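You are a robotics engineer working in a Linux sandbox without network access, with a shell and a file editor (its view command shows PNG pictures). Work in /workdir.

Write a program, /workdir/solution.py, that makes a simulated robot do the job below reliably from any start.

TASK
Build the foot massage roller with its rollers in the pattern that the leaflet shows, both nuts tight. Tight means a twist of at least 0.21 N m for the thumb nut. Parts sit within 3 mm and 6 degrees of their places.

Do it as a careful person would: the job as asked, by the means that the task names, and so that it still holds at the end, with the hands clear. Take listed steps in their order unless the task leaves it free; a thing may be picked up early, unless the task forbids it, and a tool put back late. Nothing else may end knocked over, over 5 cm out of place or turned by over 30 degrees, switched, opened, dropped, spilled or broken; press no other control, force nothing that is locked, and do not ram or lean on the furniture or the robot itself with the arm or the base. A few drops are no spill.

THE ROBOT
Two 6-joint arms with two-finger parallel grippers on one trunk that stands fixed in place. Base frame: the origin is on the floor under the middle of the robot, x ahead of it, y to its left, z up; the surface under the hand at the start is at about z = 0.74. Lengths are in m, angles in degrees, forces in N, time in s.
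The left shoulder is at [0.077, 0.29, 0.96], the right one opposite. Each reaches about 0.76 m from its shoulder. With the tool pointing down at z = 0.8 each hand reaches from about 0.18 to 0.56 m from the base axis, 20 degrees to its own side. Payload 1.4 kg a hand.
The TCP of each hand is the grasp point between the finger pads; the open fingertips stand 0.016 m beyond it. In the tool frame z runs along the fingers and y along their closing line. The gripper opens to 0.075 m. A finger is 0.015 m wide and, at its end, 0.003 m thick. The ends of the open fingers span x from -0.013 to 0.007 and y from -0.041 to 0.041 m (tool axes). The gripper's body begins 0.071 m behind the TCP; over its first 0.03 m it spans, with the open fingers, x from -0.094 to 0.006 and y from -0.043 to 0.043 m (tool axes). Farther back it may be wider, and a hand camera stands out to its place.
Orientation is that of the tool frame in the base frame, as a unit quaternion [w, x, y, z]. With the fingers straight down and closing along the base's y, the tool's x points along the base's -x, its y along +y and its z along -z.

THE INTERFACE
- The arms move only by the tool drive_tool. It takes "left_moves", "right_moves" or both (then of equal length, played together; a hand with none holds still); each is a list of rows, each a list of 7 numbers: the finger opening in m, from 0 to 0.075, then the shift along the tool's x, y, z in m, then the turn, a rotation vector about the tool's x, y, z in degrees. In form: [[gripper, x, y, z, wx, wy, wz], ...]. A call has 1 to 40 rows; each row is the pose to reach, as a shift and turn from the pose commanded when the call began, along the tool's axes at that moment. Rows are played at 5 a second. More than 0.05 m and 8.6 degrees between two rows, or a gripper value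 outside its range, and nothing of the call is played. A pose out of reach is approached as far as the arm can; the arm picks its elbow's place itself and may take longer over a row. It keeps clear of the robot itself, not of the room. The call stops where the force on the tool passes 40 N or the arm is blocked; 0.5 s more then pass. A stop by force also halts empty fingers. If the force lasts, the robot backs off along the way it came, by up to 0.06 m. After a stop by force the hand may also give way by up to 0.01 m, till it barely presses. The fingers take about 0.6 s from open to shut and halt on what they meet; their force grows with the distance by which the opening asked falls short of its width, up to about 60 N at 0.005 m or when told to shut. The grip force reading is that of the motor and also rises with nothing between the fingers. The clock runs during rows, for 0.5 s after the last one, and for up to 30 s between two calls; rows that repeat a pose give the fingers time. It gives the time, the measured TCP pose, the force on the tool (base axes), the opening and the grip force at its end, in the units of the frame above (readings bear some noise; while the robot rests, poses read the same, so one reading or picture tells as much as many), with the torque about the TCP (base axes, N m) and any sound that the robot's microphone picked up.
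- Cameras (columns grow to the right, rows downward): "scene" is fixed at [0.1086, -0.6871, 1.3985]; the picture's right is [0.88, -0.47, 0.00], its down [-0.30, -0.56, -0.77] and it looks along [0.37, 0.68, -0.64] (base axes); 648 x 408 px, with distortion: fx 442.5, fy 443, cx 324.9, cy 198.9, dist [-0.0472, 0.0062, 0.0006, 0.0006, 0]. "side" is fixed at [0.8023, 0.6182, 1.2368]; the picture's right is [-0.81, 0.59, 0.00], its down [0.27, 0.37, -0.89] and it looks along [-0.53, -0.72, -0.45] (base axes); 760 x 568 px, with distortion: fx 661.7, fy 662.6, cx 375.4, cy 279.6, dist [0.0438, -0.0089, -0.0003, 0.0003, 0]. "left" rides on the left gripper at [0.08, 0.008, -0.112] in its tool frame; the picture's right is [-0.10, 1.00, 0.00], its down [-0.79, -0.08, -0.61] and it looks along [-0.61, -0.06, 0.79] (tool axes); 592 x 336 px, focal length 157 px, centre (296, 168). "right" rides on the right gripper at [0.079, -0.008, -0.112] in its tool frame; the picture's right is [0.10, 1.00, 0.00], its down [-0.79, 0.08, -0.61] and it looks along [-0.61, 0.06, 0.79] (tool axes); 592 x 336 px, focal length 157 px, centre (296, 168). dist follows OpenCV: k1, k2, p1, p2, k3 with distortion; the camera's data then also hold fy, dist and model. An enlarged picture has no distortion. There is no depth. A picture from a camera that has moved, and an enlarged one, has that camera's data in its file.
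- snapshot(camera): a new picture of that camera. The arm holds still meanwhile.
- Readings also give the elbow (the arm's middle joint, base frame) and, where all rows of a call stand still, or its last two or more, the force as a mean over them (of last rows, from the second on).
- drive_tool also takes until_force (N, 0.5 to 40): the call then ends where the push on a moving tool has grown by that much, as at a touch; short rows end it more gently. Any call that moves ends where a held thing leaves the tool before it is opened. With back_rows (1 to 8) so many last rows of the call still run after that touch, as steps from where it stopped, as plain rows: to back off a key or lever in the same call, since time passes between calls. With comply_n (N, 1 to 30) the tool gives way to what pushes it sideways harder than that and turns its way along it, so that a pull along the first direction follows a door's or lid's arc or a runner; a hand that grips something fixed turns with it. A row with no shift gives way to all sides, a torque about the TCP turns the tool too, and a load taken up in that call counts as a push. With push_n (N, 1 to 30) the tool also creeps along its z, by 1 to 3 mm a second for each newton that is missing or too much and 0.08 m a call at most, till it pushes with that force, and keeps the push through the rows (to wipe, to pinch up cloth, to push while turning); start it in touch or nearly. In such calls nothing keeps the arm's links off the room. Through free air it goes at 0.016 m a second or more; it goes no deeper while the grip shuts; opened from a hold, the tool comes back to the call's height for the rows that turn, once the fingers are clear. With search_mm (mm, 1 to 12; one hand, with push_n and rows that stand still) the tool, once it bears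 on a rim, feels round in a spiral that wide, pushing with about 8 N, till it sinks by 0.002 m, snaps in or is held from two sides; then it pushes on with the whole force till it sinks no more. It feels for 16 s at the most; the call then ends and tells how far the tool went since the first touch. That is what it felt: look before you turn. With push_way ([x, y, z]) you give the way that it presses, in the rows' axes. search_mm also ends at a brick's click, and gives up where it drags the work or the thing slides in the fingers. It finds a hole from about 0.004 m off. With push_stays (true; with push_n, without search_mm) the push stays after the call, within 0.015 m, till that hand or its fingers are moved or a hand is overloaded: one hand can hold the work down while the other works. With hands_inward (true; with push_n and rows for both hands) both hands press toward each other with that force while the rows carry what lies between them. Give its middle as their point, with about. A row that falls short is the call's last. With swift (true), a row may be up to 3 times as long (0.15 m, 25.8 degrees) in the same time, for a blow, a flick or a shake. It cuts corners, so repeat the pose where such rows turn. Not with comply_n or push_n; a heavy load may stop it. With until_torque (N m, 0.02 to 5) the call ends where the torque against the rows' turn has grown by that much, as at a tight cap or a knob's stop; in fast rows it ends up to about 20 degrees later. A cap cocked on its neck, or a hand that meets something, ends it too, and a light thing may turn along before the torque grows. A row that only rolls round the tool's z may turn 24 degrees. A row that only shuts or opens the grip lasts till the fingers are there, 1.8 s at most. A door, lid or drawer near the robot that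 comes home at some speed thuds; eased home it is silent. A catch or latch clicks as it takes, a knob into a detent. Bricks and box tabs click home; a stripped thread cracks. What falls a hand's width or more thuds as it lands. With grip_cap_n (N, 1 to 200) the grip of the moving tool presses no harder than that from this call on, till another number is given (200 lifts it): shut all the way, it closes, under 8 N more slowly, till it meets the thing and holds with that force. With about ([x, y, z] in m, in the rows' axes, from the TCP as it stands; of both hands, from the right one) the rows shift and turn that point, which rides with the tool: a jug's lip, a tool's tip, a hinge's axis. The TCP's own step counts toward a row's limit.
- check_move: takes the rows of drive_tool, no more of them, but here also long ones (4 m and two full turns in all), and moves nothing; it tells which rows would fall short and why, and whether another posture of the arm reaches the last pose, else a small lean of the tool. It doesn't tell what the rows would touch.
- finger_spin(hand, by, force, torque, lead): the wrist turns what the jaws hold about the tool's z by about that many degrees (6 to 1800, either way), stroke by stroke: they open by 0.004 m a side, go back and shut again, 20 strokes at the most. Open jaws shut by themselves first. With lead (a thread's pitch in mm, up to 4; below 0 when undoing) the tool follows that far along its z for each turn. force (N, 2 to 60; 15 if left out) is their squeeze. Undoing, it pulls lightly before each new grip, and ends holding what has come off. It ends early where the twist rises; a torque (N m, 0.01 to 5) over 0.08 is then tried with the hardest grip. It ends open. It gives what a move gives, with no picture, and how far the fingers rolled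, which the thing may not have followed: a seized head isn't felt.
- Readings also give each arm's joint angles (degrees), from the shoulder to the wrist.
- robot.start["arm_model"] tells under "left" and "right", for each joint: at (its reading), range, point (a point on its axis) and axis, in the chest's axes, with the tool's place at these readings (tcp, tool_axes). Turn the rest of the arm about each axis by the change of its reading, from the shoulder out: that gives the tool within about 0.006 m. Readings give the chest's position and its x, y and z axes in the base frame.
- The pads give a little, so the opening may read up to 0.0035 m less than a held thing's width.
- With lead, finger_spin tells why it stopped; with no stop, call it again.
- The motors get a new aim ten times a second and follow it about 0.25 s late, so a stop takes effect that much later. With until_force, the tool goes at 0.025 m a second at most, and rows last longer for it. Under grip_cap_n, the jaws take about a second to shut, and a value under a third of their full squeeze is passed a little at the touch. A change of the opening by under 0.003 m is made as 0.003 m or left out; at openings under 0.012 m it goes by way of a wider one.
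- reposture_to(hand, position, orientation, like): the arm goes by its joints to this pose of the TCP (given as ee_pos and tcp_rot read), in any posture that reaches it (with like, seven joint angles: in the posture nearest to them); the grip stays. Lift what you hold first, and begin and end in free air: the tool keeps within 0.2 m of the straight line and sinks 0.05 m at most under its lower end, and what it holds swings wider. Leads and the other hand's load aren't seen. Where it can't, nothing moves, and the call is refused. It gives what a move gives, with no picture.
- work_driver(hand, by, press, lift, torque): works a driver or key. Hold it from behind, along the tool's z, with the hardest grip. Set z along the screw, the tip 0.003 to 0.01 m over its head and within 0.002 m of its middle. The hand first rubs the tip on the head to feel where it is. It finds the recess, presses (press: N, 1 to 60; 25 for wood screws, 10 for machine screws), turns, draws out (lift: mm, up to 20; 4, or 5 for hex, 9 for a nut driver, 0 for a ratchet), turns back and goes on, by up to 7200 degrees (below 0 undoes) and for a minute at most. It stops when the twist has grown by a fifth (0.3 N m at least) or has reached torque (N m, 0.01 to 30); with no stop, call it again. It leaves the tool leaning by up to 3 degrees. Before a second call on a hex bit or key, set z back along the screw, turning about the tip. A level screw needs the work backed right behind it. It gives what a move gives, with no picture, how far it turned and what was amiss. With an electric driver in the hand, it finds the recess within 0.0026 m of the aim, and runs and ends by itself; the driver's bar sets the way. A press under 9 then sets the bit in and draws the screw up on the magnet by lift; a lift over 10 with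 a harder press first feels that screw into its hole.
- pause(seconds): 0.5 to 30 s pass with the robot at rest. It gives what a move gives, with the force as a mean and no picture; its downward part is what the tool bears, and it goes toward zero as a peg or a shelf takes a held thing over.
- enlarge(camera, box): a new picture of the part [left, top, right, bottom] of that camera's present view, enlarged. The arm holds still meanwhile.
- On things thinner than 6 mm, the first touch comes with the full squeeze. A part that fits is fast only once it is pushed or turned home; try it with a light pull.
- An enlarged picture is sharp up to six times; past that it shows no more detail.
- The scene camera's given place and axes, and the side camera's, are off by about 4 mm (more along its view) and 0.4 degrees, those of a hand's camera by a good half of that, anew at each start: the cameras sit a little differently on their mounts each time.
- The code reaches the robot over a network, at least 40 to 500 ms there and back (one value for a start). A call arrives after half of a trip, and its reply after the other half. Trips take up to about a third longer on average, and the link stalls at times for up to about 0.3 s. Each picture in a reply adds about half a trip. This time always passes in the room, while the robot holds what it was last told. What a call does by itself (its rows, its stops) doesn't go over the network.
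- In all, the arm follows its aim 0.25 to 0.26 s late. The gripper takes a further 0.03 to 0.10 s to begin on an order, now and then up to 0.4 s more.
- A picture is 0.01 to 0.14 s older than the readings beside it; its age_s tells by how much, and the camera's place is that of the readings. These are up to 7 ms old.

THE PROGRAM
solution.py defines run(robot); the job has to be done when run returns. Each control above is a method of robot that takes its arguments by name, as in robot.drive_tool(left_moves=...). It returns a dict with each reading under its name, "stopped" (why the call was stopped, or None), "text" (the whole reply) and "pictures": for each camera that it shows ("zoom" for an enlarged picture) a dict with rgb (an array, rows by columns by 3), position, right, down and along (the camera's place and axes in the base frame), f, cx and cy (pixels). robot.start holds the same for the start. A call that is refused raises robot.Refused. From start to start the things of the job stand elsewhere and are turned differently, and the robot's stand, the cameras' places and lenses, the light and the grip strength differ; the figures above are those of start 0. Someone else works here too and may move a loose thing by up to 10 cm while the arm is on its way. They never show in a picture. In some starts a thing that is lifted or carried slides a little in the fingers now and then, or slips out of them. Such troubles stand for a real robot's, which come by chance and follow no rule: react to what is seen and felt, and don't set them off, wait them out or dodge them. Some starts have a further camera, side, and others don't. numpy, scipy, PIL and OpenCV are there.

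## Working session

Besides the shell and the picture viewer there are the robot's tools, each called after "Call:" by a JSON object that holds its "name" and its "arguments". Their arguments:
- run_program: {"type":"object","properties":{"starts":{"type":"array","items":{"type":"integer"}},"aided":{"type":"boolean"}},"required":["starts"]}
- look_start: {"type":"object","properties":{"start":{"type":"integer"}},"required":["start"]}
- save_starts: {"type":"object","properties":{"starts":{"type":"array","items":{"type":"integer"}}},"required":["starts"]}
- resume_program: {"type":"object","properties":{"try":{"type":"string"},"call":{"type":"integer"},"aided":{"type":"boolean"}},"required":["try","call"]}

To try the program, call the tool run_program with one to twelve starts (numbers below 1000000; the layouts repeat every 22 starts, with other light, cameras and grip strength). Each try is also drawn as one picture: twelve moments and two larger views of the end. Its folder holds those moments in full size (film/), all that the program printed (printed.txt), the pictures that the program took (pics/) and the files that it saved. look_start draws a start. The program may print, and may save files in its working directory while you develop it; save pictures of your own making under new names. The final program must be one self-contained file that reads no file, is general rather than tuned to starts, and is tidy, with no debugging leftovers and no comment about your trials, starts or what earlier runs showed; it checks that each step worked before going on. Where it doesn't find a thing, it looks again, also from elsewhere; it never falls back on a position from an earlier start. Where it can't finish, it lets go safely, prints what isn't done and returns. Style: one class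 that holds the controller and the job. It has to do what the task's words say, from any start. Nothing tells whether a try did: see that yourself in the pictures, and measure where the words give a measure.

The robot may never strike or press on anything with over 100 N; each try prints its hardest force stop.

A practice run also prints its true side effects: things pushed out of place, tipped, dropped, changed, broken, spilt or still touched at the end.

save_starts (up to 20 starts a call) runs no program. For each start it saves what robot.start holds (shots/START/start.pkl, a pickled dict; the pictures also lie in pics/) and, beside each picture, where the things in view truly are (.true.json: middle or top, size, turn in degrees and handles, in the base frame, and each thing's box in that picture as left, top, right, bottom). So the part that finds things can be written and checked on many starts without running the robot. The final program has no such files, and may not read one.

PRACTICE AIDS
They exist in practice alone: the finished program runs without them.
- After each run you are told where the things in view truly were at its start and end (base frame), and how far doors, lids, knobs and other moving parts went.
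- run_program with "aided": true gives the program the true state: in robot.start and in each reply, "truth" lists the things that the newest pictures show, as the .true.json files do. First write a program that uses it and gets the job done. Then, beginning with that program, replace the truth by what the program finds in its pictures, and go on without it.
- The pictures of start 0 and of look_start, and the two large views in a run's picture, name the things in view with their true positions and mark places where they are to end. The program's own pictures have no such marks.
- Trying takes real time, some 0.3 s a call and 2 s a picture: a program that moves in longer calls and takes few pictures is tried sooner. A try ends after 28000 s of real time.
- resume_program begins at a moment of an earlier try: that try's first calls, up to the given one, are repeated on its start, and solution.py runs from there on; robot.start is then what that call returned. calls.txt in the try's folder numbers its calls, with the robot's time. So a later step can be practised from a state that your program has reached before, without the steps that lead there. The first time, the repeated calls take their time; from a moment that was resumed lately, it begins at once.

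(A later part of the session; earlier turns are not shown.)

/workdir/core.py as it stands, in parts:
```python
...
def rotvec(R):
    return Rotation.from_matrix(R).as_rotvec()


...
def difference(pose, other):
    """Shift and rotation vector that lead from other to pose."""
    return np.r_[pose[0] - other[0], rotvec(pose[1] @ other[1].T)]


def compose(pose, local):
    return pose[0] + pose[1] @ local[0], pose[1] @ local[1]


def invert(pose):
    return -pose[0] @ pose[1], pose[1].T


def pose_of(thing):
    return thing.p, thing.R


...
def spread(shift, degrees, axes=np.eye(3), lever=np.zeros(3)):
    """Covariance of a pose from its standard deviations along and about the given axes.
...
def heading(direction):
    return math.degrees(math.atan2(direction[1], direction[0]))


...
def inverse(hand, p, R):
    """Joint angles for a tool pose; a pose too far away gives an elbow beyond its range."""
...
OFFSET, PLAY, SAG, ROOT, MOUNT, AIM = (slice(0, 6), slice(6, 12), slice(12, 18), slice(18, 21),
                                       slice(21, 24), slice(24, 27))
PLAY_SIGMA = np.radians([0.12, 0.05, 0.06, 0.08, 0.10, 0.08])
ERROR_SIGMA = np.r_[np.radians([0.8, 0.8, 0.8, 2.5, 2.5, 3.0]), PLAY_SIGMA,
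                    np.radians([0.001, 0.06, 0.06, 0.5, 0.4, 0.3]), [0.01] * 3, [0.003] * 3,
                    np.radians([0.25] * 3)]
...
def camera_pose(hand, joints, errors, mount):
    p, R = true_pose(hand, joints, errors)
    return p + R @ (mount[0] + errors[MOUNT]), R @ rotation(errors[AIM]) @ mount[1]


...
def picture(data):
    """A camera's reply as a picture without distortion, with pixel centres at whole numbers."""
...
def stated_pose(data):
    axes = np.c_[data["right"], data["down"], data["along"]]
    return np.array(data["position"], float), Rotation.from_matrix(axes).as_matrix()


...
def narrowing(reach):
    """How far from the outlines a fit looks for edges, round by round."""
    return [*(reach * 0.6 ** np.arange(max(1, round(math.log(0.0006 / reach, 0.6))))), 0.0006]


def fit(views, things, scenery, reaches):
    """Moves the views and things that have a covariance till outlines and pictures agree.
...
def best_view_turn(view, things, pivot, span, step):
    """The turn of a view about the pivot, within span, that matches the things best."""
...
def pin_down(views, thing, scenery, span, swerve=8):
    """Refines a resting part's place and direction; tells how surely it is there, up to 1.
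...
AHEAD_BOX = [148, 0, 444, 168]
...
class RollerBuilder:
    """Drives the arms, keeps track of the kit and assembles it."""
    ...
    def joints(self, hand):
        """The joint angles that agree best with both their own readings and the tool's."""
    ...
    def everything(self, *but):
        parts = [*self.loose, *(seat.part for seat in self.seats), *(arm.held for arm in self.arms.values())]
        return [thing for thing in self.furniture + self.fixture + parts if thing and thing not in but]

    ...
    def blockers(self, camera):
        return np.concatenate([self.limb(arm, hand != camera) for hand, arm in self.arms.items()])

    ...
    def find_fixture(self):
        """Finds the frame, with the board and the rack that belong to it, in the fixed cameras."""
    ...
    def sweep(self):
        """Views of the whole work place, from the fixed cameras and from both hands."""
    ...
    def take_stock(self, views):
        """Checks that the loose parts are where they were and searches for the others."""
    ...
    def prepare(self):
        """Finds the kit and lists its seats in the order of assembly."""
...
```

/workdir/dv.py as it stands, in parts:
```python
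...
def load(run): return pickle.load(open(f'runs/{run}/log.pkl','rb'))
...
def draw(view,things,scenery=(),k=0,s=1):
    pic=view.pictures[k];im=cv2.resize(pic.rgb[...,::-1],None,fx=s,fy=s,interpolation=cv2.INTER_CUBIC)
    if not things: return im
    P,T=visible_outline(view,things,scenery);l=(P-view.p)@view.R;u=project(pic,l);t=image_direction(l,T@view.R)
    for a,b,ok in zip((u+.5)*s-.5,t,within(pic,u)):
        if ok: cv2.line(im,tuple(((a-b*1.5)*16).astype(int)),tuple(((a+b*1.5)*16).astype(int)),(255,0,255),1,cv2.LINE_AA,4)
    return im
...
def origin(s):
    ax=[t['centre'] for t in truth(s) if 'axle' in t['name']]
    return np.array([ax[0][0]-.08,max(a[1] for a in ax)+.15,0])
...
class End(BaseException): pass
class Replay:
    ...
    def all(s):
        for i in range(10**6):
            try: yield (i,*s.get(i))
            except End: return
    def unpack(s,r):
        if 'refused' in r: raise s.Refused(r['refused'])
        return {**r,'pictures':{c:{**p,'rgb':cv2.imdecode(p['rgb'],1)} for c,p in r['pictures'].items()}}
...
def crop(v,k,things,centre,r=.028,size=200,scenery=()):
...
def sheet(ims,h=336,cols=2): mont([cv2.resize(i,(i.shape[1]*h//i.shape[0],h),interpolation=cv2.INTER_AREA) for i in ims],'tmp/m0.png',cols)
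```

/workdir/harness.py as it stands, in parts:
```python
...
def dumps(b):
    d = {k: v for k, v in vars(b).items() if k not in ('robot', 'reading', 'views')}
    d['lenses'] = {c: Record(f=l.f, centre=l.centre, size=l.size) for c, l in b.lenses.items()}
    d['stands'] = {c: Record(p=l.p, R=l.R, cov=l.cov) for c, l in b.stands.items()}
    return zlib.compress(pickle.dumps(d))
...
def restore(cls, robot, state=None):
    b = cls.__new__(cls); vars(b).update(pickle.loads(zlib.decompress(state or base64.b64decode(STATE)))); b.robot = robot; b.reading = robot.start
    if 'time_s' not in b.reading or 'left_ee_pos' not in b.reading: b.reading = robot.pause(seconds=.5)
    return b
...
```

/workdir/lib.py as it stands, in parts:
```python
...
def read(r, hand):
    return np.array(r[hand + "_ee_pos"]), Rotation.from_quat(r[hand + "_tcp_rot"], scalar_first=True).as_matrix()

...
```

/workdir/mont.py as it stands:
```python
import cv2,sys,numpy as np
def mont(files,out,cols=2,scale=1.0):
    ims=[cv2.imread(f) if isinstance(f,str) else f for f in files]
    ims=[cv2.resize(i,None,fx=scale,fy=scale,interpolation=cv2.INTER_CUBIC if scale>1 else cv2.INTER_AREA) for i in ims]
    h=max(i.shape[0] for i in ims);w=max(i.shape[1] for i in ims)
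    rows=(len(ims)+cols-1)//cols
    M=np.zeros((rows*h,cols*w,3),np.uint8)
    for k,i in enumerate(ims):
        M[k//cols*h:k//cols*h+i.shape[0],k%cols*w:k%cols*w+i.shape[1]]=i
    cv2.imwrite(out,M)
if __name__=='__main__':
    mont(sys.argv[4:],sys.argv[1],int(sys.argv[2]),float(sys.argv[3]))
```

```bash
cd /workdir; ls runs/029_start38 runs/029_start42; cat runs/029_start38/printed.txt runs/029_start42/printed.txt; tail -n 3 runs/029_start38/calls.txt runs/029_start42/calls.txt | cut -c1-200; python3 st.py 029 | sed 's/  */ /g; s/SETBACK/SB/g; s/NOTE //g' | cut -c1-1000
```

```text
runs/029_start38:
calls.txt
film
film.png
log0000.pkl
pics
printed.txt
solution.py

runs/029_start42:
calls.txt
film
film.png
log0000.pkl
pics
printed.txt
solution.py
==> runs/029_start38/calls.txt <==
51 61.4 s drive_tool
52 61.6 s enlarge
53 62.0 s enlarge

==> runs/029_start42/calls.txt <==
55 80.2 s drive_tool
56 80.6 s enlarge
57 81.4 s enlarge
== 029_start23 0:ss.. 1:ssXsssp. 2:ssXsss.. 3:ssXsssp. 4:ss.... 5: 5:ss.... 6:ss...p 7:ss..p. 8:ss..p. 9:ssXsss.... 10:ss.... 11:ss.... 12:ss... 13:ss... 14L:ss.. 15L:ss.. 16:ssss.. 17:ssXs 18:ssXs
 53 t58 rffrkkkkrffr [403 -21] 2 | 257 part ribbed True 0.52 0.82 147 [- | 261 pick 0.09 38.00 | 261 t334 SB the fluted is no longer where it was | 396 part ribbed True 0.52 0.83 140 [ | 645 seen [ 0.21 2.49 -1.26 2.19 0.79 0.01] 0.61 | 733 t983 stroke left 22 20 | 844 t1247 twist 45 5 0.54 | 886 t1298 stroke right 22 20 | 996 t1539 twist 45 5 0.56 | 1003 t1547 MARK DONE | 1003 t1547 stroke left 22 20 | 1023 t1574 undo 29 26 34 45 46 45 43 39 35 36 30
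== 029_start26 0:ssXssssXsssp. 1:ssp. 2:ssXsssXsss.. 3:ss.. 4:s.... 5:ss.... 6: 6:ss.... 7:ss.... 8:ss.... 9:ss.... 10:ss.... 11L:ss... 12:ss... 13:ssp.p 14:ss... 15L:ss.. 16:ss.XssXsXsXsssXsssXssssXsssXsssXsssss.XssXsXsXss.. 17:ssXs 18:ssXs
 60 t80 rffrkkkkrffr [403 30] 2 | 323 pick 0.13 37.90 | 323 t449 SB the fluted is no longer where it was | 698 t1075 relax True | 703 t1080 search 9.60 11.36 | 708 t1104 relax True | 713 t1110 search 10.13 11.42 | 718 t1133 relax True | 723 t1138 search 10.60 11.10 | 857 t1308 relax True | 862 t1313 search 12.04 11.36 | 867 t1337 relax True | 872 t1342 search 10.54 12.60 | 877 t1366 relax True | 882 t1371 search 10.71 11.81 | 940 t1450 stroke left 22 20 | 1050 t1718 twist 45 4 0.48 | 1094 t1777 stroke right 22 20 | 1204 t2046 twist 45 5 0.63 | 1211 t2056 MARK DONE | 1211 t2056 stroke left 22 20 | 1228 t2083 undo 21 34 43 36 38 31 35 30 30 26 25
== 029_start28 0:ssp. 1:ssXsssXssXsssXssXssspp 2:ss.. 3:ssp. 4: 4:s.... 5:ss.... 6: 6:ss.... 7: 7:ssXsssss..p. 8:s.... 9:ss.... 10L:ss... 11L:ssp.. 12:ss... 13:ss..p
 53 t65 rffrkkkkrffr [500 93] 2 | 271 seen [-2.55 1.99 -4.48 0.83 -2.34 0.01] 0.64 | 285 pick 0.04 38.00 | 285 t360 SB the ribbed is no longer where it was | 392 t547 relax True | 393 t550 SB something is in the right hand's way | 473 t676 relax True | 474 t678 SB something is in the left hand's way | 535 seen [-2.29 0.04 1.76 -1.97 0.74 0.04] 0.58 | 544 seen [-1.29 0.13 1.19 1.65 0.02 0.01] 0.48 | 570 seen [1.69 0.44 0.7 0.36 0.54 0.01] 0.53 | 721 t1058 SB the knobbly is not seen in its place | 831 t1220 SB no fluted can be brought to its place | 874 t1285 stock False 4 5 | 874 t1285 SB no fluted can be brought to its place | 916 t1367 SB no fluted can be brought to its place | 958 t1452 SB no fluted can be brought to its place |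 1000 t1517 SB no fluted can be brought to its place | 1044 t1585 SB no fluted can be brought to its place
== 029_start30 0:ssp. 1:ss.. 2:sXsssXsssXsssssp. 3:ssp. 4:ss.. 5:ss..Xs 6:ss... 7:ss.p. 8:ss.. 9:ss... 10:s.... 11:ss... 12:ss.. 13:ss... 14L:ss.. 15L:ss.p. 16:sss.. 17:ssXs 18:ssXs
 53 t54 rffrkkkkrffr [542 33] 2 | 597 part ribbed True 0.51 0.78 128 [ | 667 t779 stroke left 16 40 | 818 t1056 twist 45 6 0.48 | 871 t1116 stroke right 16 40 | 910 t1180 twist 45 14 0.17 | 1032 t1410 twist 45 2 0.53 | 1039 t1418 MARK DONE | 1039 t1418 stroke left 16 40 | 1059 t1444 undo 7 27 22 25 29 29 36 42 43 46 39
== 029_start32 0:ss.. 1:ssp. 2:ssXssssp. 3:ss.. 4:ss.... 5:ss.... 6:ss..p. 7:ss.... 8:ss.... 9:ss.... 10L:ss...
 53 t60 rffrkkkkrffr [448 78] 2 | 326 seen [ 0.63 1.26 -2.01 0.61 0.57 0. ] 0.59 | 431 t604 SB no knobbly can be brought to its place | 474 t668 SB no knobbly can be brought to its place | 516 t730 SB no knobbly can be brought to its place | 558 t793 SB no knobbly can be brought to its place | 600 t855 SB no knobbly can be brought to its place | 642 t916 SB no knobbly can be brought to its place
== 029_start33 0:ss.. 1:ssXsssp. 2:sp. 3:ssXsssss.. 4:ss... 5:s.... 6:ss.... 7:ss.... 8:ss... 9:ss.... 10:ss.pp. 11:ss.... 12:ss... 13:ss... 14L:ss.. 15L:ss.. 16:ss.. 17:ssXs 18:ssXs
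 53 t81 rffrkkkkrffr [503 -21] 2 | 204 seen [-0.29 0.56 10.55 -0.24 -0.04 -0. ] 0.97 | 637 t1076 stroke left 20 40 | 755 t1387 twist 45 4 0.62 | 797 t1451 stroke right 19 30 | 922 t1766 twist 45 4 0.50 | 929 t1776 MARK DONE | 929 t1776 stroke left 20 40 | 947 t1808 undo 13 34 38 35 35 35 40 35 27 29 25
== 029_start35 
 
== 029_start37 0:ssp. 1:ssp. 2:ssXsssXssss.. 3:ss.. 4:ss.... 5:ss.... 6:ss.... 7:ss.... 8: 8:ss.... 9:ss.... 10:ss.... 11:ss.... 12:ss... 13:ss..p 14L:ss..
 60 t67 rffrkkkkrffr [ 394 -123] 2 | 347 t430 SB the knobbly is not between the fingers | 607 t792 SB no ribbed can be brought to its place | 650 t852 SB no ribbed can be brought to its place | 692 t911 SB no ribbed can be brought to its place | 734 t969 SB no ribbed can be brought to its place | 776 t1028 SB no ribbed can be brought to its place | 818 t1088 SB no ribbed can be brought to its place
== 029_start40 0:ss.. 1:ss.. 2:sXsssssp. 3:ss.. 4:ss... 5:s.pp 6:ss... 7:ssppp. 8:ss.. 9:ss.... 10:ssXssss.... 11L:ssXsss... 12L:ss... 13:ss.pXs 14:ssppp 15L:ss.. 16:ssss.Xss. 17:ssXsssssXs 18:ssXs
 53 t65 rffrkkkkrffr [553 24] 2 | 108 seen [ 2.25 -1.9 -6.37 -0.23 -0.34 0. ] 0.85 | 131 seen [-1.67 -0.83 -2.58 0.64 0.78 -0.01] 0.64 | 160 seen [ 0.98 0.26 7.49 0.17 -0.1 -0. ] 0.93 | 650 seen [-3.68 0.54 0.42 -0.42 0.34 0.71] 0.6 | 701 t970 relax True | 706 t975 search 5.13 1.50 | 747 seen [ 1.21 -3.64 1.37 1.17 1.57 -0.07] 0.56 | 803 seen [ 0.8 -0.92 0.61 -6.05 0.66 -0.06] 0.68 | 809 t1105 stroke left 18 40 | 947 t1405 twist 45 9 0.47 | 999 t1472 stroke right 16 40 | 1008 t1488 SB the nut is not between the fingers | 1052 t1551 stroke right 16 40 | 1091 t1624 twist 45 14 0.19 | 1216 t1884 twist 45 5 0.50 | 1223 t1893 MARK DONE | 1223 t1893 stroke left 18 40 | 1244 t1924 undo 13 25 33 30 31 25 24 17 24 40 30
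== 029_start41 0:ssssss.. 0:ssXsssssp. 1:sp. 2:ss.. 3L: 3L: 3L: 3L: 3L: 3L:
 60 t69 stock False 18 19 | 103 t128 stock False 18 19 | 103 t128 rffrkkkkrffr [454 36] 2 | 151 seen [ 2.25 0.82 -6.65 0.09 -0.06 0. ] 0.73 | 154 t210 relax True | 155 t212 SB something is in the right hand's way | 159 seen [ 2.82 3.21 -4.68 -0.05 -5.4 -0.03] 0.85 | 219 t297 stock False 18 19 | 243 seen [ 0.02 -0.54 -1.42 -0.02 -0.23 -0. ] 0.63 | 260 seen [-1.27 -0.23 -4.1 0.81 -1.22 -0.01] 0.63 | 268 seen [-1.16 0.59 3.24 0.01 -0.39 -0. ] 0.6 | 324 seen [-0.06 -0.2 -7.39 -0.38 0.18 0. ] 0.81 | 337 pick 0.41 13.40 | 337 t476 SB the axle is no longer where it was | 383 pick 0.41 13.40 | 383 t567 SB the axle is no longer where it was | 426 t630 stock False 15 16 | 429 pick 0.43 13.40 | 429 t658 SB the axle is no longer where it was | 472 t720 stock False 15 16 | 475 pick 0.43 13.40 | 475 t748 SB the axle is no longer where it was | 518 t811 stock False 15 16 | 524 t844 relax True | 525 pick 0.44 13.40 | 525 t846 SB something is in the left hand's way | 568 t906 stock False 15 16 | 571 pi
```

```bash
cd /workdir && free -m; nproc; (dmesg 2>/dev/null | grep -i -E "kill|oom" | tail -5 | cut -c1-200); cat /sys/fs/cgroup/memory.max /sys/fs/cgroup/memory.events 2>/dev/null | tr '\n' ' '; cat > tmp/r1.py <<'E'
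from dv import *
import resource
exec(open('harness.py').read())
run=sys.argv[1];R=Replay(run);b=RollerBuilder(R)
def ts(views):
    print('rss',resource.getrusage(0).ru_maxrss//1024,time.process_time())
    for v in views:
        for p in v.pictures: p.fields.clear()
    pickle.dump((dumps(b),{k:v for k,v in b.reading.items() if k!='pictures'},views),open(f'tmp/V{run}.pkl','wb'))
    if len(sys.argv)>2: RollerBuilder.take_stock(b,views);print('rss',resource.getrusage(0).ru_maxrss//1024,time.process_time())
    raise End()
b.take_stock=ts
try: b.prepare()
except End: pass
E
./py tmp/r1.py 029_start41 1
```

```text
               total        used        free      shared  buff/cache   available
Mem:            3984         339        3692          13         154        3645
Swap:              0           0           0
2
rss 146 3.162449169
rss 602 27.602244862
```

```bash
cd /workdir && cat > tmp/r2.py <<'E'
from dv import *
exec(open('harness.py').read())
def loadV(run):
    s,rd,views=pickle.load(open(f'tmp/V{run}.pkl','rb'));return restore(RollerBuilder,Record(start=rd),s),views
if __name__=='__main__':
  for run in sys.argv[1:]:
    b,views=loadV(run);out=[]
    for t in b.loose:
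        p=t.p.copy();s=pin_down(views,t,b.everything(t),.001);out.append(f'{s:.2f} {t.support:.2f} {(t.p-p)[:2]*1e3}')
    print(run,*out,sep=' | ')
  ims=[crop(v,k,[t],t.p,.075,170,b.everything(t)) for v in views for k in range(len(v.pictures))]
  sheet([i for i in ims if i is not None],170,6)
E
for s in 23 26 28 30 32 33 37 40; do ./py tmp/r1.py 029_start$s >/dev/null; done; ./py tmp/r2.py 029_start{23,26,28,30,32,33,37,40,41}
```

```text
Traceback (most recent call last):
  File "/workdir/tmp/r2.py", line 7, in <module>
    b,views=loadV(run);out=[]
            ~~~~~^^^^^
  File "/workdir/tmp/r2.py", line 4, in loadV
    s,rd,views=pickle.load(open(f'tmp/V{run}.pkl','rb'));return restore(RollerBuilder,Record(start=rd),s),views
                                                                ~~~~~~~^^^^^^^^^^^^^^^^^^^^^^^^^^^^^^^^^^
  File "<string>", line 37, in restore
AttributeError: Can't get attribute 'ts' on <module '__main__' from '/workdir/tmp/r2.py'>
```

View /workdir/tmp/m0.png

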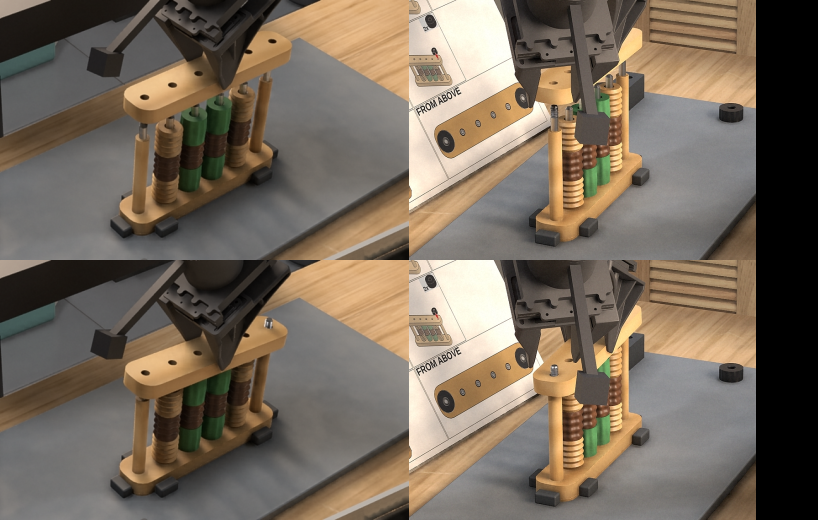

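```bash
cd /workdir && sed -i 's/^def loadV(run):/ts=None\ndef loadV(run):/; s/return restore(RollerBuilder,Record(start=rd),s),views/import __main__;__main__.ts=None;b=restore(RollerBuilder,Record(start=rd),s);vars(b).pop("take_stock",0);return b,views/' tmp/r2.py; ./py tmp/r2.py 029_start{23,26,28,30,32,33,37,40,41}
```

```text
029_start23 | 0.72 0.95 [-0.03 -0.22] | 0.68 0.88 [-0.2  -0.23] | 0.70 0.90 [ 0.04 -0.26] | 0.70 0.90 [ 0.16 -0.14]
029_start26 | 0.69 0.95 [ 0.08 -0.25] | 0.66 0.90 [ 0.09 -0.37] | 0.65 0.88 [ 0.06 -0.4 ] | 0.63 0.86 [ 0.38 -0.09]
029_start28 | 0.66 0.90 [ 0.17 -0.16] | 0.62 0.87 [ 0.08 -0.16] | 0.59 0.82 [ 0.11 -0.16] | 0.64 0.84 [0.31 0.09]
029_start30 | 0.70 0.93 [-0.08 -0.17] | 0.67 0.88 [-0.23 -0.12] | 0.69 0.91 [-0.43 -0.05] | 0.69 0.91 [-0.55 -0.04]
029_start32 | 0.67 0.90 [ 0.45 -0.34] | 0.66 0.88 [ 0.32 -0.34] | 0.60 0.81 [ 0.43 -0.47] | 0.61 0.85 [ 0.29 -0.44]
029_start33 | 0.70 0.94 [ 0.13 -0.22] | 0.68 0.92 [ 0.17 -0.27] | 0.65 0.88 [ 0.02 -0.16] | 0.68 0.91 [ 0.15 -0.14]
029_start37 | 0.72 0.95 [ 0.   -0.11] | 0.72 0.93 [ 0.02 -0.24] | 0.70 0.92 [ 0.04 -0.26] | 0.64 0.89 [ 0.09 -0.06]
029_start40 | 0.70 0.91 [-0.07 -0.24] | 0.66 0.84 [ 0.05 -0.38] | 0.59 0.74 [0.33 0.18] | 0.56 0.73 [0.48 0.29]
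029_start41 | 0.60 0.81 [-0.09 -0.08] | 0.59 0.75 [ 0.09 -0.3 ] | 0.54 0.75 [-0.04 -0.04] | 0.64 0.79 [0.22 0.01]
```

View /workdir/tmp/m0.png

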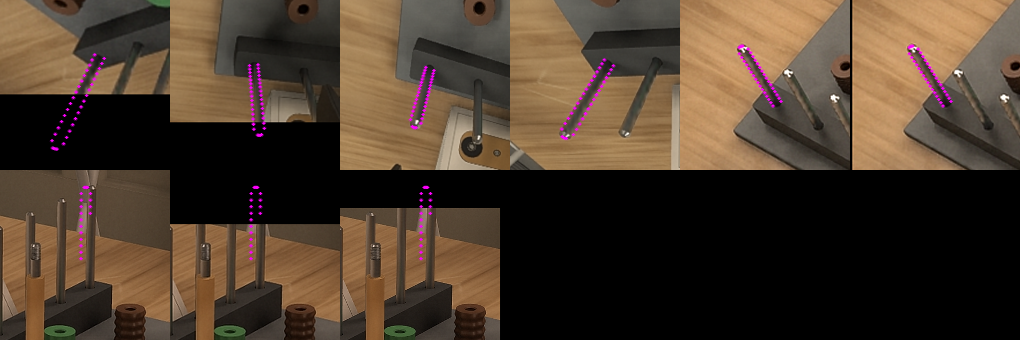

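```bash
cd /workdir && grep -E "^[0-9]+ t" runs/029_start41/notes.txt | awk '$1<=228 || ($1>=320 && $1<=337)' | grep -v MARK | sed "s/  */ /g; s/'//g" | cut -c1-150
```

```text
60 t69 stock False 18 19
103 t128 stock False 18 19
103 t128 NOTE rffrkkkkrffr [454 36] 2
103 t128 choose 0 axle up [ 0.08 -0.29 0.04] right (30, 0.008, 0) 2.56 2.18 0.00 60
108 t157 settle 10.51 1 0.61
110 t160 pick 0.67 6.90 [ 0.24 0.23 0.03 -0. 0. -0. ]
115 t166 seen [le, ri, sc, si] [ 0.87 1.28 -5.07 2.23 -1.21 0.03] 170 0.66
123 t178 settle 8.38 8 7.74
127 t178 seen [le, ri, sc, si] [-0.53 -0.59 -0.82 -0.88 0.36 -0.01] 172 0.67
135 t191 settle 6.07 8 5.39
139 t191 seen [le, ri, sc, si] [-0.03 0.34 -1.3 -0.85 0.75 -0. ] 175 0.65
147 t204 settle 4.31 8 3.95
151 t204 seen [le, ri, sc, si] [ 2.25 0.82 -6.65 0.09 -0.06 0. ] 181 0.73
154 t210 NOTE relax True
155 t212 SETBACK something is in the right hands way
159 t217 seen [le, ri, sc] [ 2.82 3.21 -4.68 -0.05 -5.4 -0.03] 107 0.85
161 t221 settle 17.10 2 0.92
164 t221 seen [le, ri, sc] [-0.16 0.37 -2.79 0.05 0.08 -0. ] 105 0.90
172 t233 settle 1.70 8 1.00
173 t235 lower 21.00 True off [-1.03 1.44 19.72] lag [-1.16 0.53 -1.25 0.01 0.21 -0.01] [1.0, 0.3, 1.8] 6.90
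174 t237 lower 0.00 True off [-1.44 1.64 -0.98] lag [-0.48 0.2 -0.99 -0. -0.06 0.06] [-0.9, 0.0, 1.3] 6.90
219 t297 part axle False 0.12 0.16 618 [-0.45 -1.22 0.1 -0.41 1.16 -0. ]
219 t297 stock False 18 19
219 t297 choose 0 axle up [ 0.08 -0.25 0.04] right (30, 0.008, 0) 2.56 2.18 0.00 60
224 t342 settle 10.27 1 1.20
226 t346 pick 0.68 6.90 [ 0.19 0.33 0.03 -0. 0. -0. ]
320 t454 settle 8.07 3 0.57
324 t454 seen [le, ri, sc, si] [-0.06 -0.2 -7.39 -0.38 0.18 0. ] 143 0.81
325 t458 settle 2.54 1 0.96
326 t460 lower 6.00 True off [ 0.6 -1.94 6.36] lag [ 0.03 -1.47 0.36 0.07 0. -0.12] [0.3, 0.9, 0.7] 7.00
327 t461 lower 0.00 True off [ 0.46 -2.21 0.7 ] lag [-0.23 -0.35 0.69 0.1 -0.11 -0. ] [-0.2, 1.3, 1.9] 7.00
333 t464 part axle True 0.56 0.71 160 [-0.09 -0.07 -0.49 -0.31 0.37 0. ]
333 t464 choose 3 axle LYING [ 0.13 0. -0.03] left (60, 0.016, 0) 6.87 3.58 0.00 -20
337 t476 pick 0.41 13.40 
337 t476 SETBACK the axle is no longer where it was
```

```bash
cd /workdir && cat > tmp/r3.py <<'E'
from dv import *
class B(RollerBuilder):
    def register(b,v):
        super().register(v);seen=sum(t.seen for t in b.fixture)
        out.append(f"{v.camera[:2] if v.camera in b.stands else ''}{100*sum(t.seen*t.support for t in b.fixture)/max(seen,1):.0f}"+(f"({b.frame.support*100:.0f},{b.board.support*100:.0f},{b.rack.support*100:.0f})" if v.camera in b.stands else ''));return v
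for d in sorted(sum([glob.glob(f'runs/{r}*') for r in sys.argv[1:]],[])):
    run=d[5:];R=Replay(run);b=B(R);out=[]
    try: b.find_fixture();b.sweep()
    except End: pass
    print(run,((b.frame.p-origin(int(run.split('start')[1])))*1e3)[:2].round(),round(heading(b.frame.R[:,0]),1),*out)
E
./py tmp/r3.py 029 024 023_start9 023_start12
```

```text
023_start12 [ 3. -9.] 0.0 92 98 95 95 89 95 99 98 98 94 90 95 93 94 86 96 sc88(90,81,90) si92(97,83,88)
023_start9 [6. 1.] 0.0 97 97 94 99 100 92 95 90 95 94 93 96 93 90 86 97 sc92(94,90,88) si86(95,66,85)
024_start0 [2. 1.] 0.0 96 98 95 91 95 89 77 89 96 95 89 95 100 89 86 90 sc93(0,90,97) si93(97,89,83)
024_start17 [1. 0.] 1.5 96 94 90 93 93 94 88 89 95 94 90 95 93 93 91 86 sc88(92,84,78) si88(99,62,84)
024_start18 [-2. -6.] 0.0 97 91 95 94 93 90 94 95 96 98 92 89 84 90 96 96 sc85(92,68,91) si93(97,84,89)
024_start2 [-1.  1.] 0.0 84 89 87 89 100 85 80 87 93 93 93 95 95 81 78 84 sc93(94,94,81) si83(95,57,69)
029_start23 [ 4. -1.] 0.5 95 95 80 91 95 88 89 95 96 93 79 90 89 91 92 88 sc91(94,86,83) si82(97,50,82)
029_start26 [4. 0.] -0.5 94 94 86 81 98 35 97 91 95 95 84 95 89 85 93 90 sc85(92,69,81) si82(97,47,83)
029_start28 [ 0. 13.] -0.5 93 97 79 94 98 91 23 13 95 96 95 88 82 95 87 96 sc95(97,91,89) si94(98,90,81)
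029_start30 [-8.  3.] 0.0 98 96 95 96 75 92 100 98 98 98 94 96 89 91 96 97 sc87(90,77,90) si92(94,91,79)
029_start32 [-1. -2.] 0.5 97 97 92 97 95 99 92 96 97 95 94 93 89 84 82 89 sc91(94,87,87) si88(92,79,84)
029_start33 [ 3. -1.] -1.0 95 96 95 95 100 92 95 96 95 95 92 97 82 94 80 95 sc93(94,89,96) si88(96,79,76)
029_start35 [-1.  2.] 0.0 83 84 88 89 70 72 68 81 88 82 87 91 84 84 84 91 sc91(95,88,77) si84(97,63,59)
029_start37 [-5. -3.] 0.0 97 93 95 96 91 76 77 95 94 91 94 94 80 88 88 89 sc88(92,78,88) si86(97,61,80)
029_start38 [-3.  6.] 0.0 96 96 86 80 87 92 94 97 96 94 96 96 91 90 77 83
029_start40 [ 4. -6.] -0.5 94 91 94 97 84 90 79 84 92 93 93 95 96 82 90 94 sc94(97,91,84) si93(97,88,72)
029_start41 [5. 6.] -0.5 93 98 89 91 91 94 91 94 90 94 94 95 95 82 82 92 sc91(95,85,82) si51(49,56,59)
029_start42 [-7. -3.] 0.0 94 94 89 94 89 44 52 89 94 92 90 93 98 85 83 93
```

```bash
cd /workdir && cat > tmp/r4.py <<'E'
from dv import *
ims=[]
for run,ks in (('029_start26',(5,)),('029_start28',(5,6,7)),('029_start42',(5,6))):
    V=[]
    class B(RollerBuilder):
        def register(b,v):
            p=pose_of(v);sig=np.sqrt(np.diag(v.cov));super().register(v);V.append(v)
            if len(V)-1 in ks: print(run,len(V)-1,difference(pose_of(v),p)*[1e3,1e3,1e3,57,57,57],sig*[1e3,1e3,1e3,57,57,57],np.degrees(b.joints(v.camera)).round())
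            return v
    b=B(Replay(run))
    try: b.find_fixture();b.sweep()
    except End: pass
    ims+=[draw(V[k],b.fixture) for k in ks]
sheet(ims,230,3)
E
./py tmp/r4.py
```

```text
029_start26 5 [0. 0. 0. 0. 0. 0.] [0.88 0.98 0.52 0.11 0.17 0.15] [ 11.  19.  -5. -16.  -1.  -9.]
029_start28 5 [-2.13 -1.48 -0.15 -0.14  0.14 -0.36] [1.1  1.06 0.68 0.12 0.16 0.16] [ 13.  42. -43.  -8.   2. -14.]
029_start28 6 [0. 0. 0. 0. 0. 0.] [0.77 1.02 0.69 0.12 0.15 0.16] [  3.  47. -52. -14.  -0. -13.]
029_start28 7 [0. 0. 0. 0. 0. 0.] [0.72 0.93 0.69 0.13 0.17 0.16] [-16.  47. -48. -16.   8.  24.]
029_start42 5 [0. 0. 0. 0. 0. 0.] [0.91 1.16 0.55 0.11 0.16 0.16] [-13.  32. -26. -10.   0.  14.]
029_start42 6 [ 2.44 -1.57  1.28 -0.26 -0.45  0.09] [0.92 1.23 0.6  0.12 0.15 0.16] [-21.  47. -51. -11.   2.  13.]
```

View /workdir/tmp/m0.png

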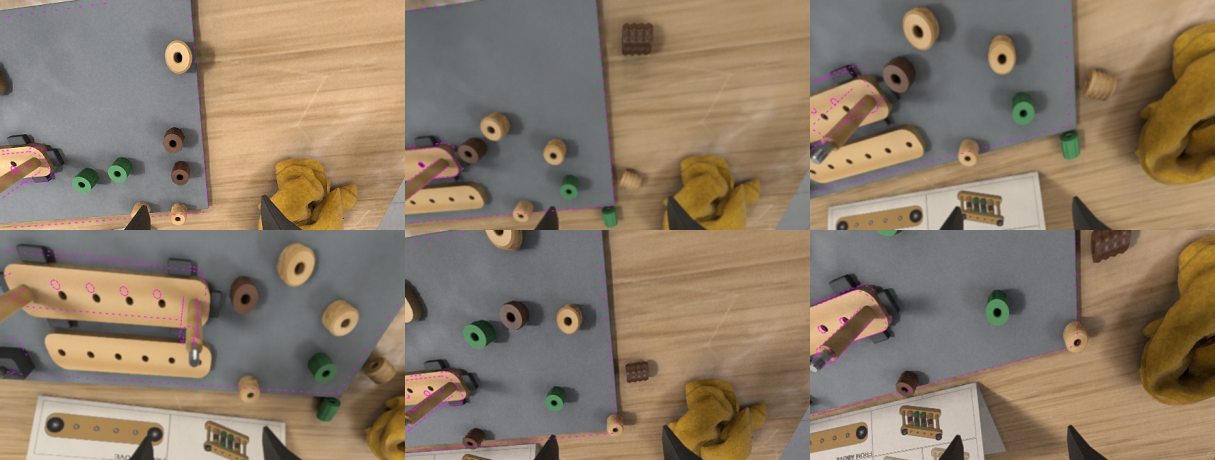

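```bash
cd /workdir && cat > tmp/r5.py <<'E'
from dv import *
MM=np.array([1e3]*3+[57.3]*3)
def sup(b): 
    seen=sum(t.seen for t in b.fixture);return sum(t.seen*t.support for t in b.fixture)/(seen+8)
D={}
for run in sys.argv[1:]:
    V=[]
    class B(RollerBuilder):
        def register(b,v):
            w=Record(**vars(v));super().register(v)
            if v.camera in b.arms:
                s=sup(b)
                if s>.7: w.p,w.R=v.p,v.R
                else: w.R=best_view_turn(w,b.fixture,w.p,.048,.008)@w.R
                w.cov=spread(.006,1.);fit([w],b.fixture,b.everything(),narrowing(.005))
                V.append((v.camera,b.arms[v.camera].looked_from,pose_of(w),w.cov,s,sup(b),b.joints(v.camera)))
            return v
    b=B(Replay(run))
    try: b.find_fixture();b.sweep()
    except End: pass
    for h,arm in b.arms.items():
        W=[v for v in V if v[0]==h];D[run,h]=W,arm.mount,arm.errors
pickle.dump(D,open('tmp/cal.pkl','wb'))
E
./py tmp/r5.py 029_start{23,26,28,30,32,33,35,37,38,40,41,42} 024_start{0,2,17,18}
cat > tmp/r6.py <<'E'
from dv import *
from scipy.optimize import least_squares
MM=np.array([1e3]*3+[57.3]*3)
for (run,h),(W,mount,e0) in pickle.load(open('tmp/cal.pkl','rb')).items():
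    n=len(W);prior=np.zeros(27);prior[21:]=e0[21:];sig=ERROR_SIGMA.copy();sig[21:24]=.0005;sig[PLAY]=1e-6
    L=[np.linalg.cholesky(np.linalg.inv(w[3]+spread(.00015,.015))).T for w in W]
    def res(x):
        r=[x]
        for k,w in enumerate(W):
            e=prior+sig*x[:27];e[PLAY]=PLAY_SIGMA*x[27+6*k:33+6*k]
            r.append(L[k]@difference(camera_pose(h,w[1],e,mount),w[2]))
        return np.concatenate(r)
    s=least_squares(res,np.zeros(27+6*n),max_nfev=6);P=np.degrees(s.x[27:].reshape(n,6)*PLAY_SIGMA)
    print(run,h[0],round(2*s.cost),'minsup',round(min(w[5] for w in W),2),'off',s.x[:6].round(1),'sag',s.x[13:18].round(1),'play',np.ptp(P,axis=0))
    if s.cost>60: print(P.T)
E
./py tmp/r6.py | sed 's/  */ /g'
```

```text
029_start23 l 119 minsup 0.81 off [ 0.3 -0.7 0.7 -0.3 0.7 0.9] sag [ 0.5 1.4 0.5 -0.3 -0. ] play [0.42 0.23 0.22 0.31 0.49 0.15]
029_start23 r 103 minsup 0.75 off [ 0.2 -0.7 1.2 0.1 0.2 -0.8] sag [ 0.6 0.9 0.9 -0.1 0. ] play [0.32 0.18 0.11 0.34 0.38 0.19]
029_start26 l 163 minsup 0.82 off [-1. -0.2 1.2 0.4 0.5 -0.2] sag [ 0.3 1.8 1.1 0.4 -0. ] play [0.43 0.19 0.28 0.29 0.7 0.22]
[[-0.1 -0.29 0.12 0.14 -0.07 0.14 0.02 0.02]
 [ 0.09 0.09 -0.07 -0.01 0. -0.1 -0.07 0.06]
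 [ 0.08 0.12 -0.01 0. 0. -0.16 -0.09 0.06]
 [-0.02 0.05 0.15 0.05 0.01 -0.14 -0.05 -0.05]
 [ 0.17 0.4 0.02 -0.08 -0.04 -0.31 -0.17 0.01]
 [-0.06 -0.12 -0.03 0.1 -0.01 0.09 0.03 -0.01]]
029_start26 r 80 minsup 0.69 off [-0. -0.7 -0.1 -0.9 -0.6 -0.6] sag [ 0.7 0.5 0.4 -0.3 0. ] play [0.29 0.22 0.13 0.26 0.24 0.11]
029_start28 l 252 minsup 0.76 off [ 0.8 -1. -4.1 3.3 -1. -0.1] sag [ 0.5 -0.9 1.5 0.4 -0. ] play [0.88 0.26 0.19 0.54 0.37 0.2 ]
[[ 0.24 -0.04 0.39 0.23 0.09 0.01 -0.49 -0.42]
 [ 0.07 0.06 -0.15 0.05 -0.02 -0.05 -0.07 0.11]
 [-0.06 0.08 -0.1 0.06 -0.07 -0.08 0.06 0.09]
 [-0.24 0.04 0.09 0.05 -0.13 -0.11 0.3 0.01]
 [ 0.09 0.14 0.05 0.06 0.07 -0.07 -0.23 -0.11]
 [-0.06 -0.01 -0.01 0.12 -0. -0.01 -0.08 0.05]]
029_start28 r 78 minsup 0.82 off [-1.1 0. -0.4 0.5 0.4 -0.9] sag [0.3 0.4 1.1 0.6 0. ] play [0.29 0.16 0.19 0.19 0.35 0.19]
029_start30 l 111 minsup 0.79 off [ 0.6 -0.3 -0.8 -1.2 -0.2 -0.5] sag [ 1.2 -0.1 0.3 0.6 0. ] play [0.3 0.16 0.13 0.26 0.49 0.2 ]
029_start30 r 46 minsup 0.74 off [-0. -0.2 -0.4 0.7 -0.2 -0.4] sag [ 0. -0.2 0.7 0.4 0. ] play [0.27 0.14 0.13 0.1 0.32 0.15]
029_start32 l 103 minsup 0.79 off [ 1.3 -0.7 0.1 -0.1 -0.4 1. ] sag [0.3 0.9 0.7 0.7 0. ] play [0.42 0.2 0.18 0.27 0.4 0.1 ]
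029_start32 r 89 minsup 0.73 off [ 1.3 0.4 -0.3 0.7 -0.8 0.1] sag [-0. 0.5 1.3 -0. -0. ] play [0.31 0.18 0.21 0.28 0.4 0.21]
029_start33 l 62 minsup 0.84 off [-1. 0.5 -0.6 0.5 -0.1 0.7] sag [-0.2 0.2 0.8 0.6 -0. ] play [0.33 0.18 0.17 0.12 0.36 0.11]
029_start33 r 54 minsup 0.76 off [-1.3 -0.2 -1.3 -0.1 -0.1 1.2] sag [ 0.3 -0.4 0.4 0.6 0. ] play [0.26 0.1 0.07 0.11 0.29 0.13]
029_start35 l 86 minsup 0.49 off [ 0.1 0.1 -0.3 0.5 0.4 -0.9] sag [-0.4 0.8 0.5 0.1 0. ] play [0.26 0.16 0.21 0.29 0.28 0.11]
029_start35 r 100 minsup 0.72 off [ 0.4 -0.8 0.6 -2.2 0.3 0.5] sag [ 1.8 0.4 -0.3 -0.3 0.1] play [0.4 0.11 0.08 0.36 0.27 0.3 ]
029_start37 l 91 minsup 0.83 off [ 1.1 0.6 -0.7 1.4 -0.7 -0.1] sag [ 0.5 0.4 1.4 0.6 -0. ] play [0.36 0.22 0.24 0.17 0.24 0.09]
029_start37 r 52 minsup 0.69 off [-1.1 -0.6 -0.6 -0.5 0.9 -0.1] sag [0.2 0.2 1.6 1.1 0. ] play [0.26 0.1 0.14 0.16 0.34 0.18]
029_start38 l 91 minsup 0.74 off [-0.2 -1.2 -0.4 1.1 0.6 0.8] sag [ 1. 0.7 -0.2 0. 0. ] play [0.39 0.24 0.21 0.13 0.25 0.12]
029_start38 r 64 minsup 0.73 off [-0.6 -0.3 -0.3 0.3 0.6 0.8] sag [0.1 0.3 1. 0.6 0. ] play [0.27 0.14 0.15 0.16 0.45 0.18]
029_start40 l 86 minsup 0.73 off [-0.9 0. -1.2 0.5 0.5 -1. ] sag [-0. -0.2 0.9 0.6 -0. ] play [0.28 0.18 0.13 0.18 0.39 0.14]
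029_start40 r 77 minsup 0.81 off [-0.6 -0.4 -0.8 1.7 -0.3 -0.4] sag [ 0.5 -0.2 0.9 0.4 -0. ] play [0.4 0.1 0.11 0.16 0.42 0.18]
029_start41 l 140 minsup 0.77 off [ 0.4 -0.2 0.8 0.2 -0.9 -0.4] sag [0.8 1.5 1. 0.7 0. ] play [0.41 0.2 0.26 0.3 0.69 0.2 ]
[[ 0.03 -0.22 0.19 0.07 -0.09 -0.06 0.07 0. ]
 [ 0.12 0.09 -0.01 -0.04 -0.01 -0.09 -0.07 0.02]
 [ 0.08 0.12 0.03 0.01 -0.03 -0.14 -0.07 0.01]
 [-0.03 0.11 0.08 0.14 -0.05 -0.16 -0.05 -0.04]
 [ 0.14 0.37 -0.03 -0.04 -0.12 -0.32 -0.04 0.04]
 [-0.06 -0.1 0.02 -0.01 0.02 0.1 0.01 0.01]]
029_start41 r 52 minsup 0.79 off [-0.3 -0.2 -0.5 -0.7 -0.7 0.8] sag [ 0.4 -0.1 0.7 0.2 0. ] play [0.33 0.05 0.06 0.18 0.21 0.09]
029_start42 l 200 minsup 0.79 off [ 0.6 0.3 0. -0.3 0. -0.8] sag [ 0.6 1.2 0.7 -0.3 0. ] play [0.41 0.28 0.31 0.22 0.75 0.22]
[[-0.05 -0.25 0.16 0.13 0.04 -0.02 0.12 -0.13]
 [ 0.11 0.09 0.12 0.03 0. -0.15 -0.15 -0.05]
 [ 0.09 0.08 0.13 0.05 0. -0.18 -0.15 -0.02]
 [ 0.01 0.05 0.09 0.08 0. -0.13 -0.1 0. ]
 [ 0.13 0.44 0.04 -0.02 0. -0.32 -0.21 -0.06]
 [-0.1 -0.11 -0.01 0.11 0.02 0.04 0.1 -0.06]]
029_start42 r 90 minsup 0.67 off [ 0.2 -1.2 0.5 0.5 -0.2 0.1] sag [1.3 0.7 0.3 0.5 0. ] play [0.26 0.18 0.13 0.23 0.35 0.19]
024_start0 l 111 minsup 0.81 off [-0.5 1. -0.5 0.1 1.1 1.2] sag [-0.1 0.6 1. 0.2 -0. ] play [0.36 0.18 0.21 0.24 0.49 0.17]
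024_start0 r 94 minsup 0.83 off [-0.4 -1.2 0.9 0.7 0.5 -1. ] sag [1. 1. 0.6 0.7 0. ] play [0.3 0.17 0.15 0.3 0.44 0.19]
024_start2 l 123 minsup 0.81 off [ 0.4 -0.6 0.2 0.3 0. 1.3] sag [ 0.1 1. 1. 1. -0. ] play [0.46 0.23 0.21 0.27 0.54 0.16]
[[ 0. -0.29 0.17 -0.05 -0.1 0.13 0.09 0.05]
 [ 0.13 0.02 -0.08 0.01 -0.01 -0.1 -0.06 0.09]
 [ 0.1 0.06 0.01 -0.02 -0.03 -0.11 -0.06 0.06]
 [ 0. 0.08 0.19 -0.08 -0.05 -0.06 -0.04 -0.04]
 [ 0.14 0.3 0.01 -0.03 -0.11 -0.24 -0.08 0.01]
 [-0.03 -0.09 0.02 -0.01 0.01 0.05 -0.01 0.07]]
024_start2 r 55 minsup 0.75 off [ 0.2 0.3 -0.7 1. -0.2 0.3] sag [-0.2 0. 0.8 0.3 -0. ] play [0.3 0.11 0.15 0.26 0.23 0.1 ]
024_start17 l 125 minsup 0.79 off [ 2. 1.1 -0.7 -1.2 0.3 0.6] sag [-0.1 0.3 0.9 0. 0. ] play [0.3 0.14 0.2 0.3 0.31 0.25]
[[ 0.12 -0.16 0.15 0.08 -0.07 -0.13 0.06 -0.01]
 [ 0.07 0.06 0.01 0.02 0.02 -0.08 -0.07 -0.03]
 [ 0.04 0.07 0.02 0.03 0.04 -0.13 -0.07 -0.01]
 [-0.04 0.07 0.1 0.05 0.07 -0.2 -0.03 -0.03]
 [-0.02 0.17 0.03 -0.01 0.03 -0.05 -0.14 -0.02]
 [-0.05 -0.08 0.17 0.06 -0.04 -0.05 0.06 -0.06]]
024_start17 r 98 minsup 0.81 off [ 2. -0.7 1.6 0.4 -0.4 0.1] sag [ 1. 1. 0.7 0.3 -0. ] play [0.23 0.16 0.14 0.29 0.33 0.15]
024_start18 l 103 minsup 0.79 off [-0.2 -0.5 -0.8 0.5 0.4 -1.1] sag [ 0.5 0.5 -0. 0.4 0. ] play [0.32 0.23 0.15 0.19 0.24 0.21]
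024_start18 r 49 minsup 0.68 off [-0. -0.3 -0.4 1.5 -0.3 -0.5] sag [ 0.3 -0.1 1. 0.2 -0. ] play [0.31 0.13 0.12 0.15 0.35 0.15]
```

```bash
cd /workdir && cat > tmp/r7.py <<'E'
from dv import *
exec(open('harness.py').read())
from scipy.optimize import least_squares
run='029_start28';R=Replay(run);S=pickle.load(open(f'runs/{run}/states.pkl','rb'));b=restore(RollerBuilder,R,S[min(S)])
def sup(b): 
    seen=sum(t.seen for t in b.fixture);return sum(t.seen*t.support for t in b.fixture)/(seen+8)
h='left';arm=b.arms[h];W=[];e0=arm.errors.copy();e0[PLAY]=0
for i,n,k,r in R.all():
    if i>520: break
    if n=='drive_tool': b.reading=r
    if n=='enlarge' and k['camera']==h and k['box']==AHEAD_BOX:
        d=R.unpack(r)['pictures']['zoom'];q=inverse(h,*compose(stated_pose(d),invert(arm.mount)));p,Rr=camera_pose(h,q,e0,arm.mount)
        w=Record(p=p,R=Rr,pictures=[picture(d)],blockers=b.blockers(h));w.R=best_view_turn(w,b.fixture,w.p,.048,.008)@w.R
        w.cov=spread(.006,1.);fit([w],b.fixture,b.fixture,narrowing(.005))
        if sup(b)>.6: W.append((i,q,pose_of(w),w.cov));print(i,np.degrees(q).round(),np.r_[(w.p-p)*1e3,np.degrees(rotvec(Rr.T@w.R))].round(1),round(sup(b),2))
E
./py tmp/r7.py | sed 's/  */ /g'
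```

```text
6 [-25. 34. -27. -26. 3. 9.] [ 0.5 1. -1.2 -0. -0.1 -0. ] 0.91
8 [-18. 19. -5. -33. -10. -40.] [-0.1 -1.3 -0.2 0.3 -0.2 0.1] 0.94
10 [-25. 25. -14. -16. 2. 25.] [ 2.7 0.4 -1. -0.1 0.2 0.1] 0.88
12 [ -3. 12. 4. -20. 2. 22.] [ 4.7 -2.9 2.6 0.7 0.6 -0. ] 0.9
14 [ 15. 18. -5. -19. 2. -31.] [-0. 0.4 -0. -0.4 0.1 0.2] 0.83
16 [ 13. 42. -43. -8. 2. -14.] [-0.9 -0.1 -1. -0.1 -0.5 0.1] 0.86
18 [ 3. 47. -52. -15. -1. -13.] [-5.9 -5.1 -1. 0.1 -0.8 0.3] 0.87
20 [-16. 47. -48. -16. 8. 24.] [-5.2 -3.8 -2.3 0.3 -0.4 0.4] 0.9
49 [-52. 25. -25. -33. 49. 53.] [-2.4 -0.6 -2.2 -0.4 -0.4 -0. ] 0.84
52 [-51. 23. -21. -32. 50. 56.] [-3.6 -1.8 -3.2 -0.3 -0.7 -0.1] 0.85
284 [ 4. 37. -2. -49. 1. -4.] [ 0.8 0.4 -0.2 -0.1 -0. -0. ] 0.79
288 [-28. 31. -23. -32. 6. 11.] [ 1.6 2.1 -1. 0. -0.3 -0.1] 0.88
290 [-19. 19. -5. -32. -10. -40.] [ 1. -0.3 0.2 0.3 -0.3 -0.1] 0.87
292 [-26. 24. -13. -16. 2. 25.] [ 3.4 0.9 1.3 0.3 0.2 -0.4] 0.85
294 [ -3. 12. 4. -20. 2. 22.] [ 3.9 -1.4 1.8 0.5 0.4 -0.2] 0.82
296 [ 14. 17. -4. -19. 2. -30.] [ 0.6 0.8 -2. -0.9 0. 0.2] 0.85
298 [ 14. 38. -35. -14. 2. -14.] [ 1.6 2.1 -1. -0.1 -0.1 -0.2] 0.85
300 [ 3. 46. -49. -15. -1. -13.] [-3.5 -3.9 -1.1 0.3 -0.7 0.2] 0.84
302 [-16. 45. -46. -17. 8. 24.] [-3.7 -2.4 -1.6 0.3 -0.4 0.2] 0.83
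331 [ 12. 22. 22. -58. 2. -3.] [-1.3 1.3 0.3 -0.4 -0.1 -0.2] 0.64
356 [ 4. 41. -10. -57. 0. -5.] [-0.3 0.2 -0.2 -0.1 -0.8 -0.3] 0.69
396 [-28. 32. -25. -31. 5. 11.] [ 1.8 1.9 -0.6 0.1 -0.2 -0.1] 0.82
398 [-18. 19. -5. -31. -11. -41.] [ 1.4 -0.4 0.8 0.3 -0.3 -0.1] 0.81
400 [-26. 25. -13. -16. 1. 25.] [ 2.4 2.3 -0.2 -0.1 0. -0.1] 0.74
402 [ -3. 13. 3. -18. 2. 22.] [ 3.2 -0. 1.2 0.4 0.2 -0.3] 0.73
404 [ 14. 19. -6. -17. 2. -30.] [-0.2 1.5 -0.1 -0.7 0. -0.4] 0.78
406 [ 14. 44. -43. -8. 2. -14.] [ 0.7 -1.5 -0.4 0.1 -0.3 0.1] 0.8
408 [ 3. 46. -48. -16. -1. -13.] [-2.8 -3.1 -1.2 0.3 -0.9 0.1] 0.77
410 [-16. 46. -46. -16. 7. 24.] [-3.4 -2.1 -2.4 0.4 -0.4 0.2] 0.79
468 [ -6. 52. -26. -49. -0. -4.] [ 1.7 -0.3 1.7 1.1 -2. -0.9] 0.69
477 [-28. 30. -22. -33. 6. 12.] [ 1.5 2. -0.8 0. -0.3 -0.1] 0.82
479 [-19. 17. -3. -34. -10. -40.] [ 1.4 -0.2 0.5 0.3 -0.2 -0.1] 0.76
481 [-27. 23. -12. -17. 2. 26.] [ 2.2 2.6 -0.2 -0.1 -0. -0.1] 0.79
483 [ -3. 10. 6. -20. 3. 23.] [ 0.6 0.3 1.3 0.1 0.1 -0.3] 0.68
485 [ 14. 16. -2. -19. 3. -29.] [-0.6 0.6 -0.1 -0.5 0.2 -0.3] 0.73
488 [ 13. 43. -43. -8. 2. -14.] [ 1. -0.8 -1.7 0. -0.4 0.2] 0.79
490 [ 3. 47. -51. -15. -1. -12.] [-3.7 -3.9 -1.4 0.4 -0.8 0.2] 0.76
492 [-16. 47. -48. -15. 8. 25.] [-4.7 -2.7 -2.2 0.4 -0.5 0.3] 0.75
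520 [ -7. 22. 23. -69. -0. -3.] [ 0.8 0.3 1.5 0.4 0.3 -0.2] 0.79
```

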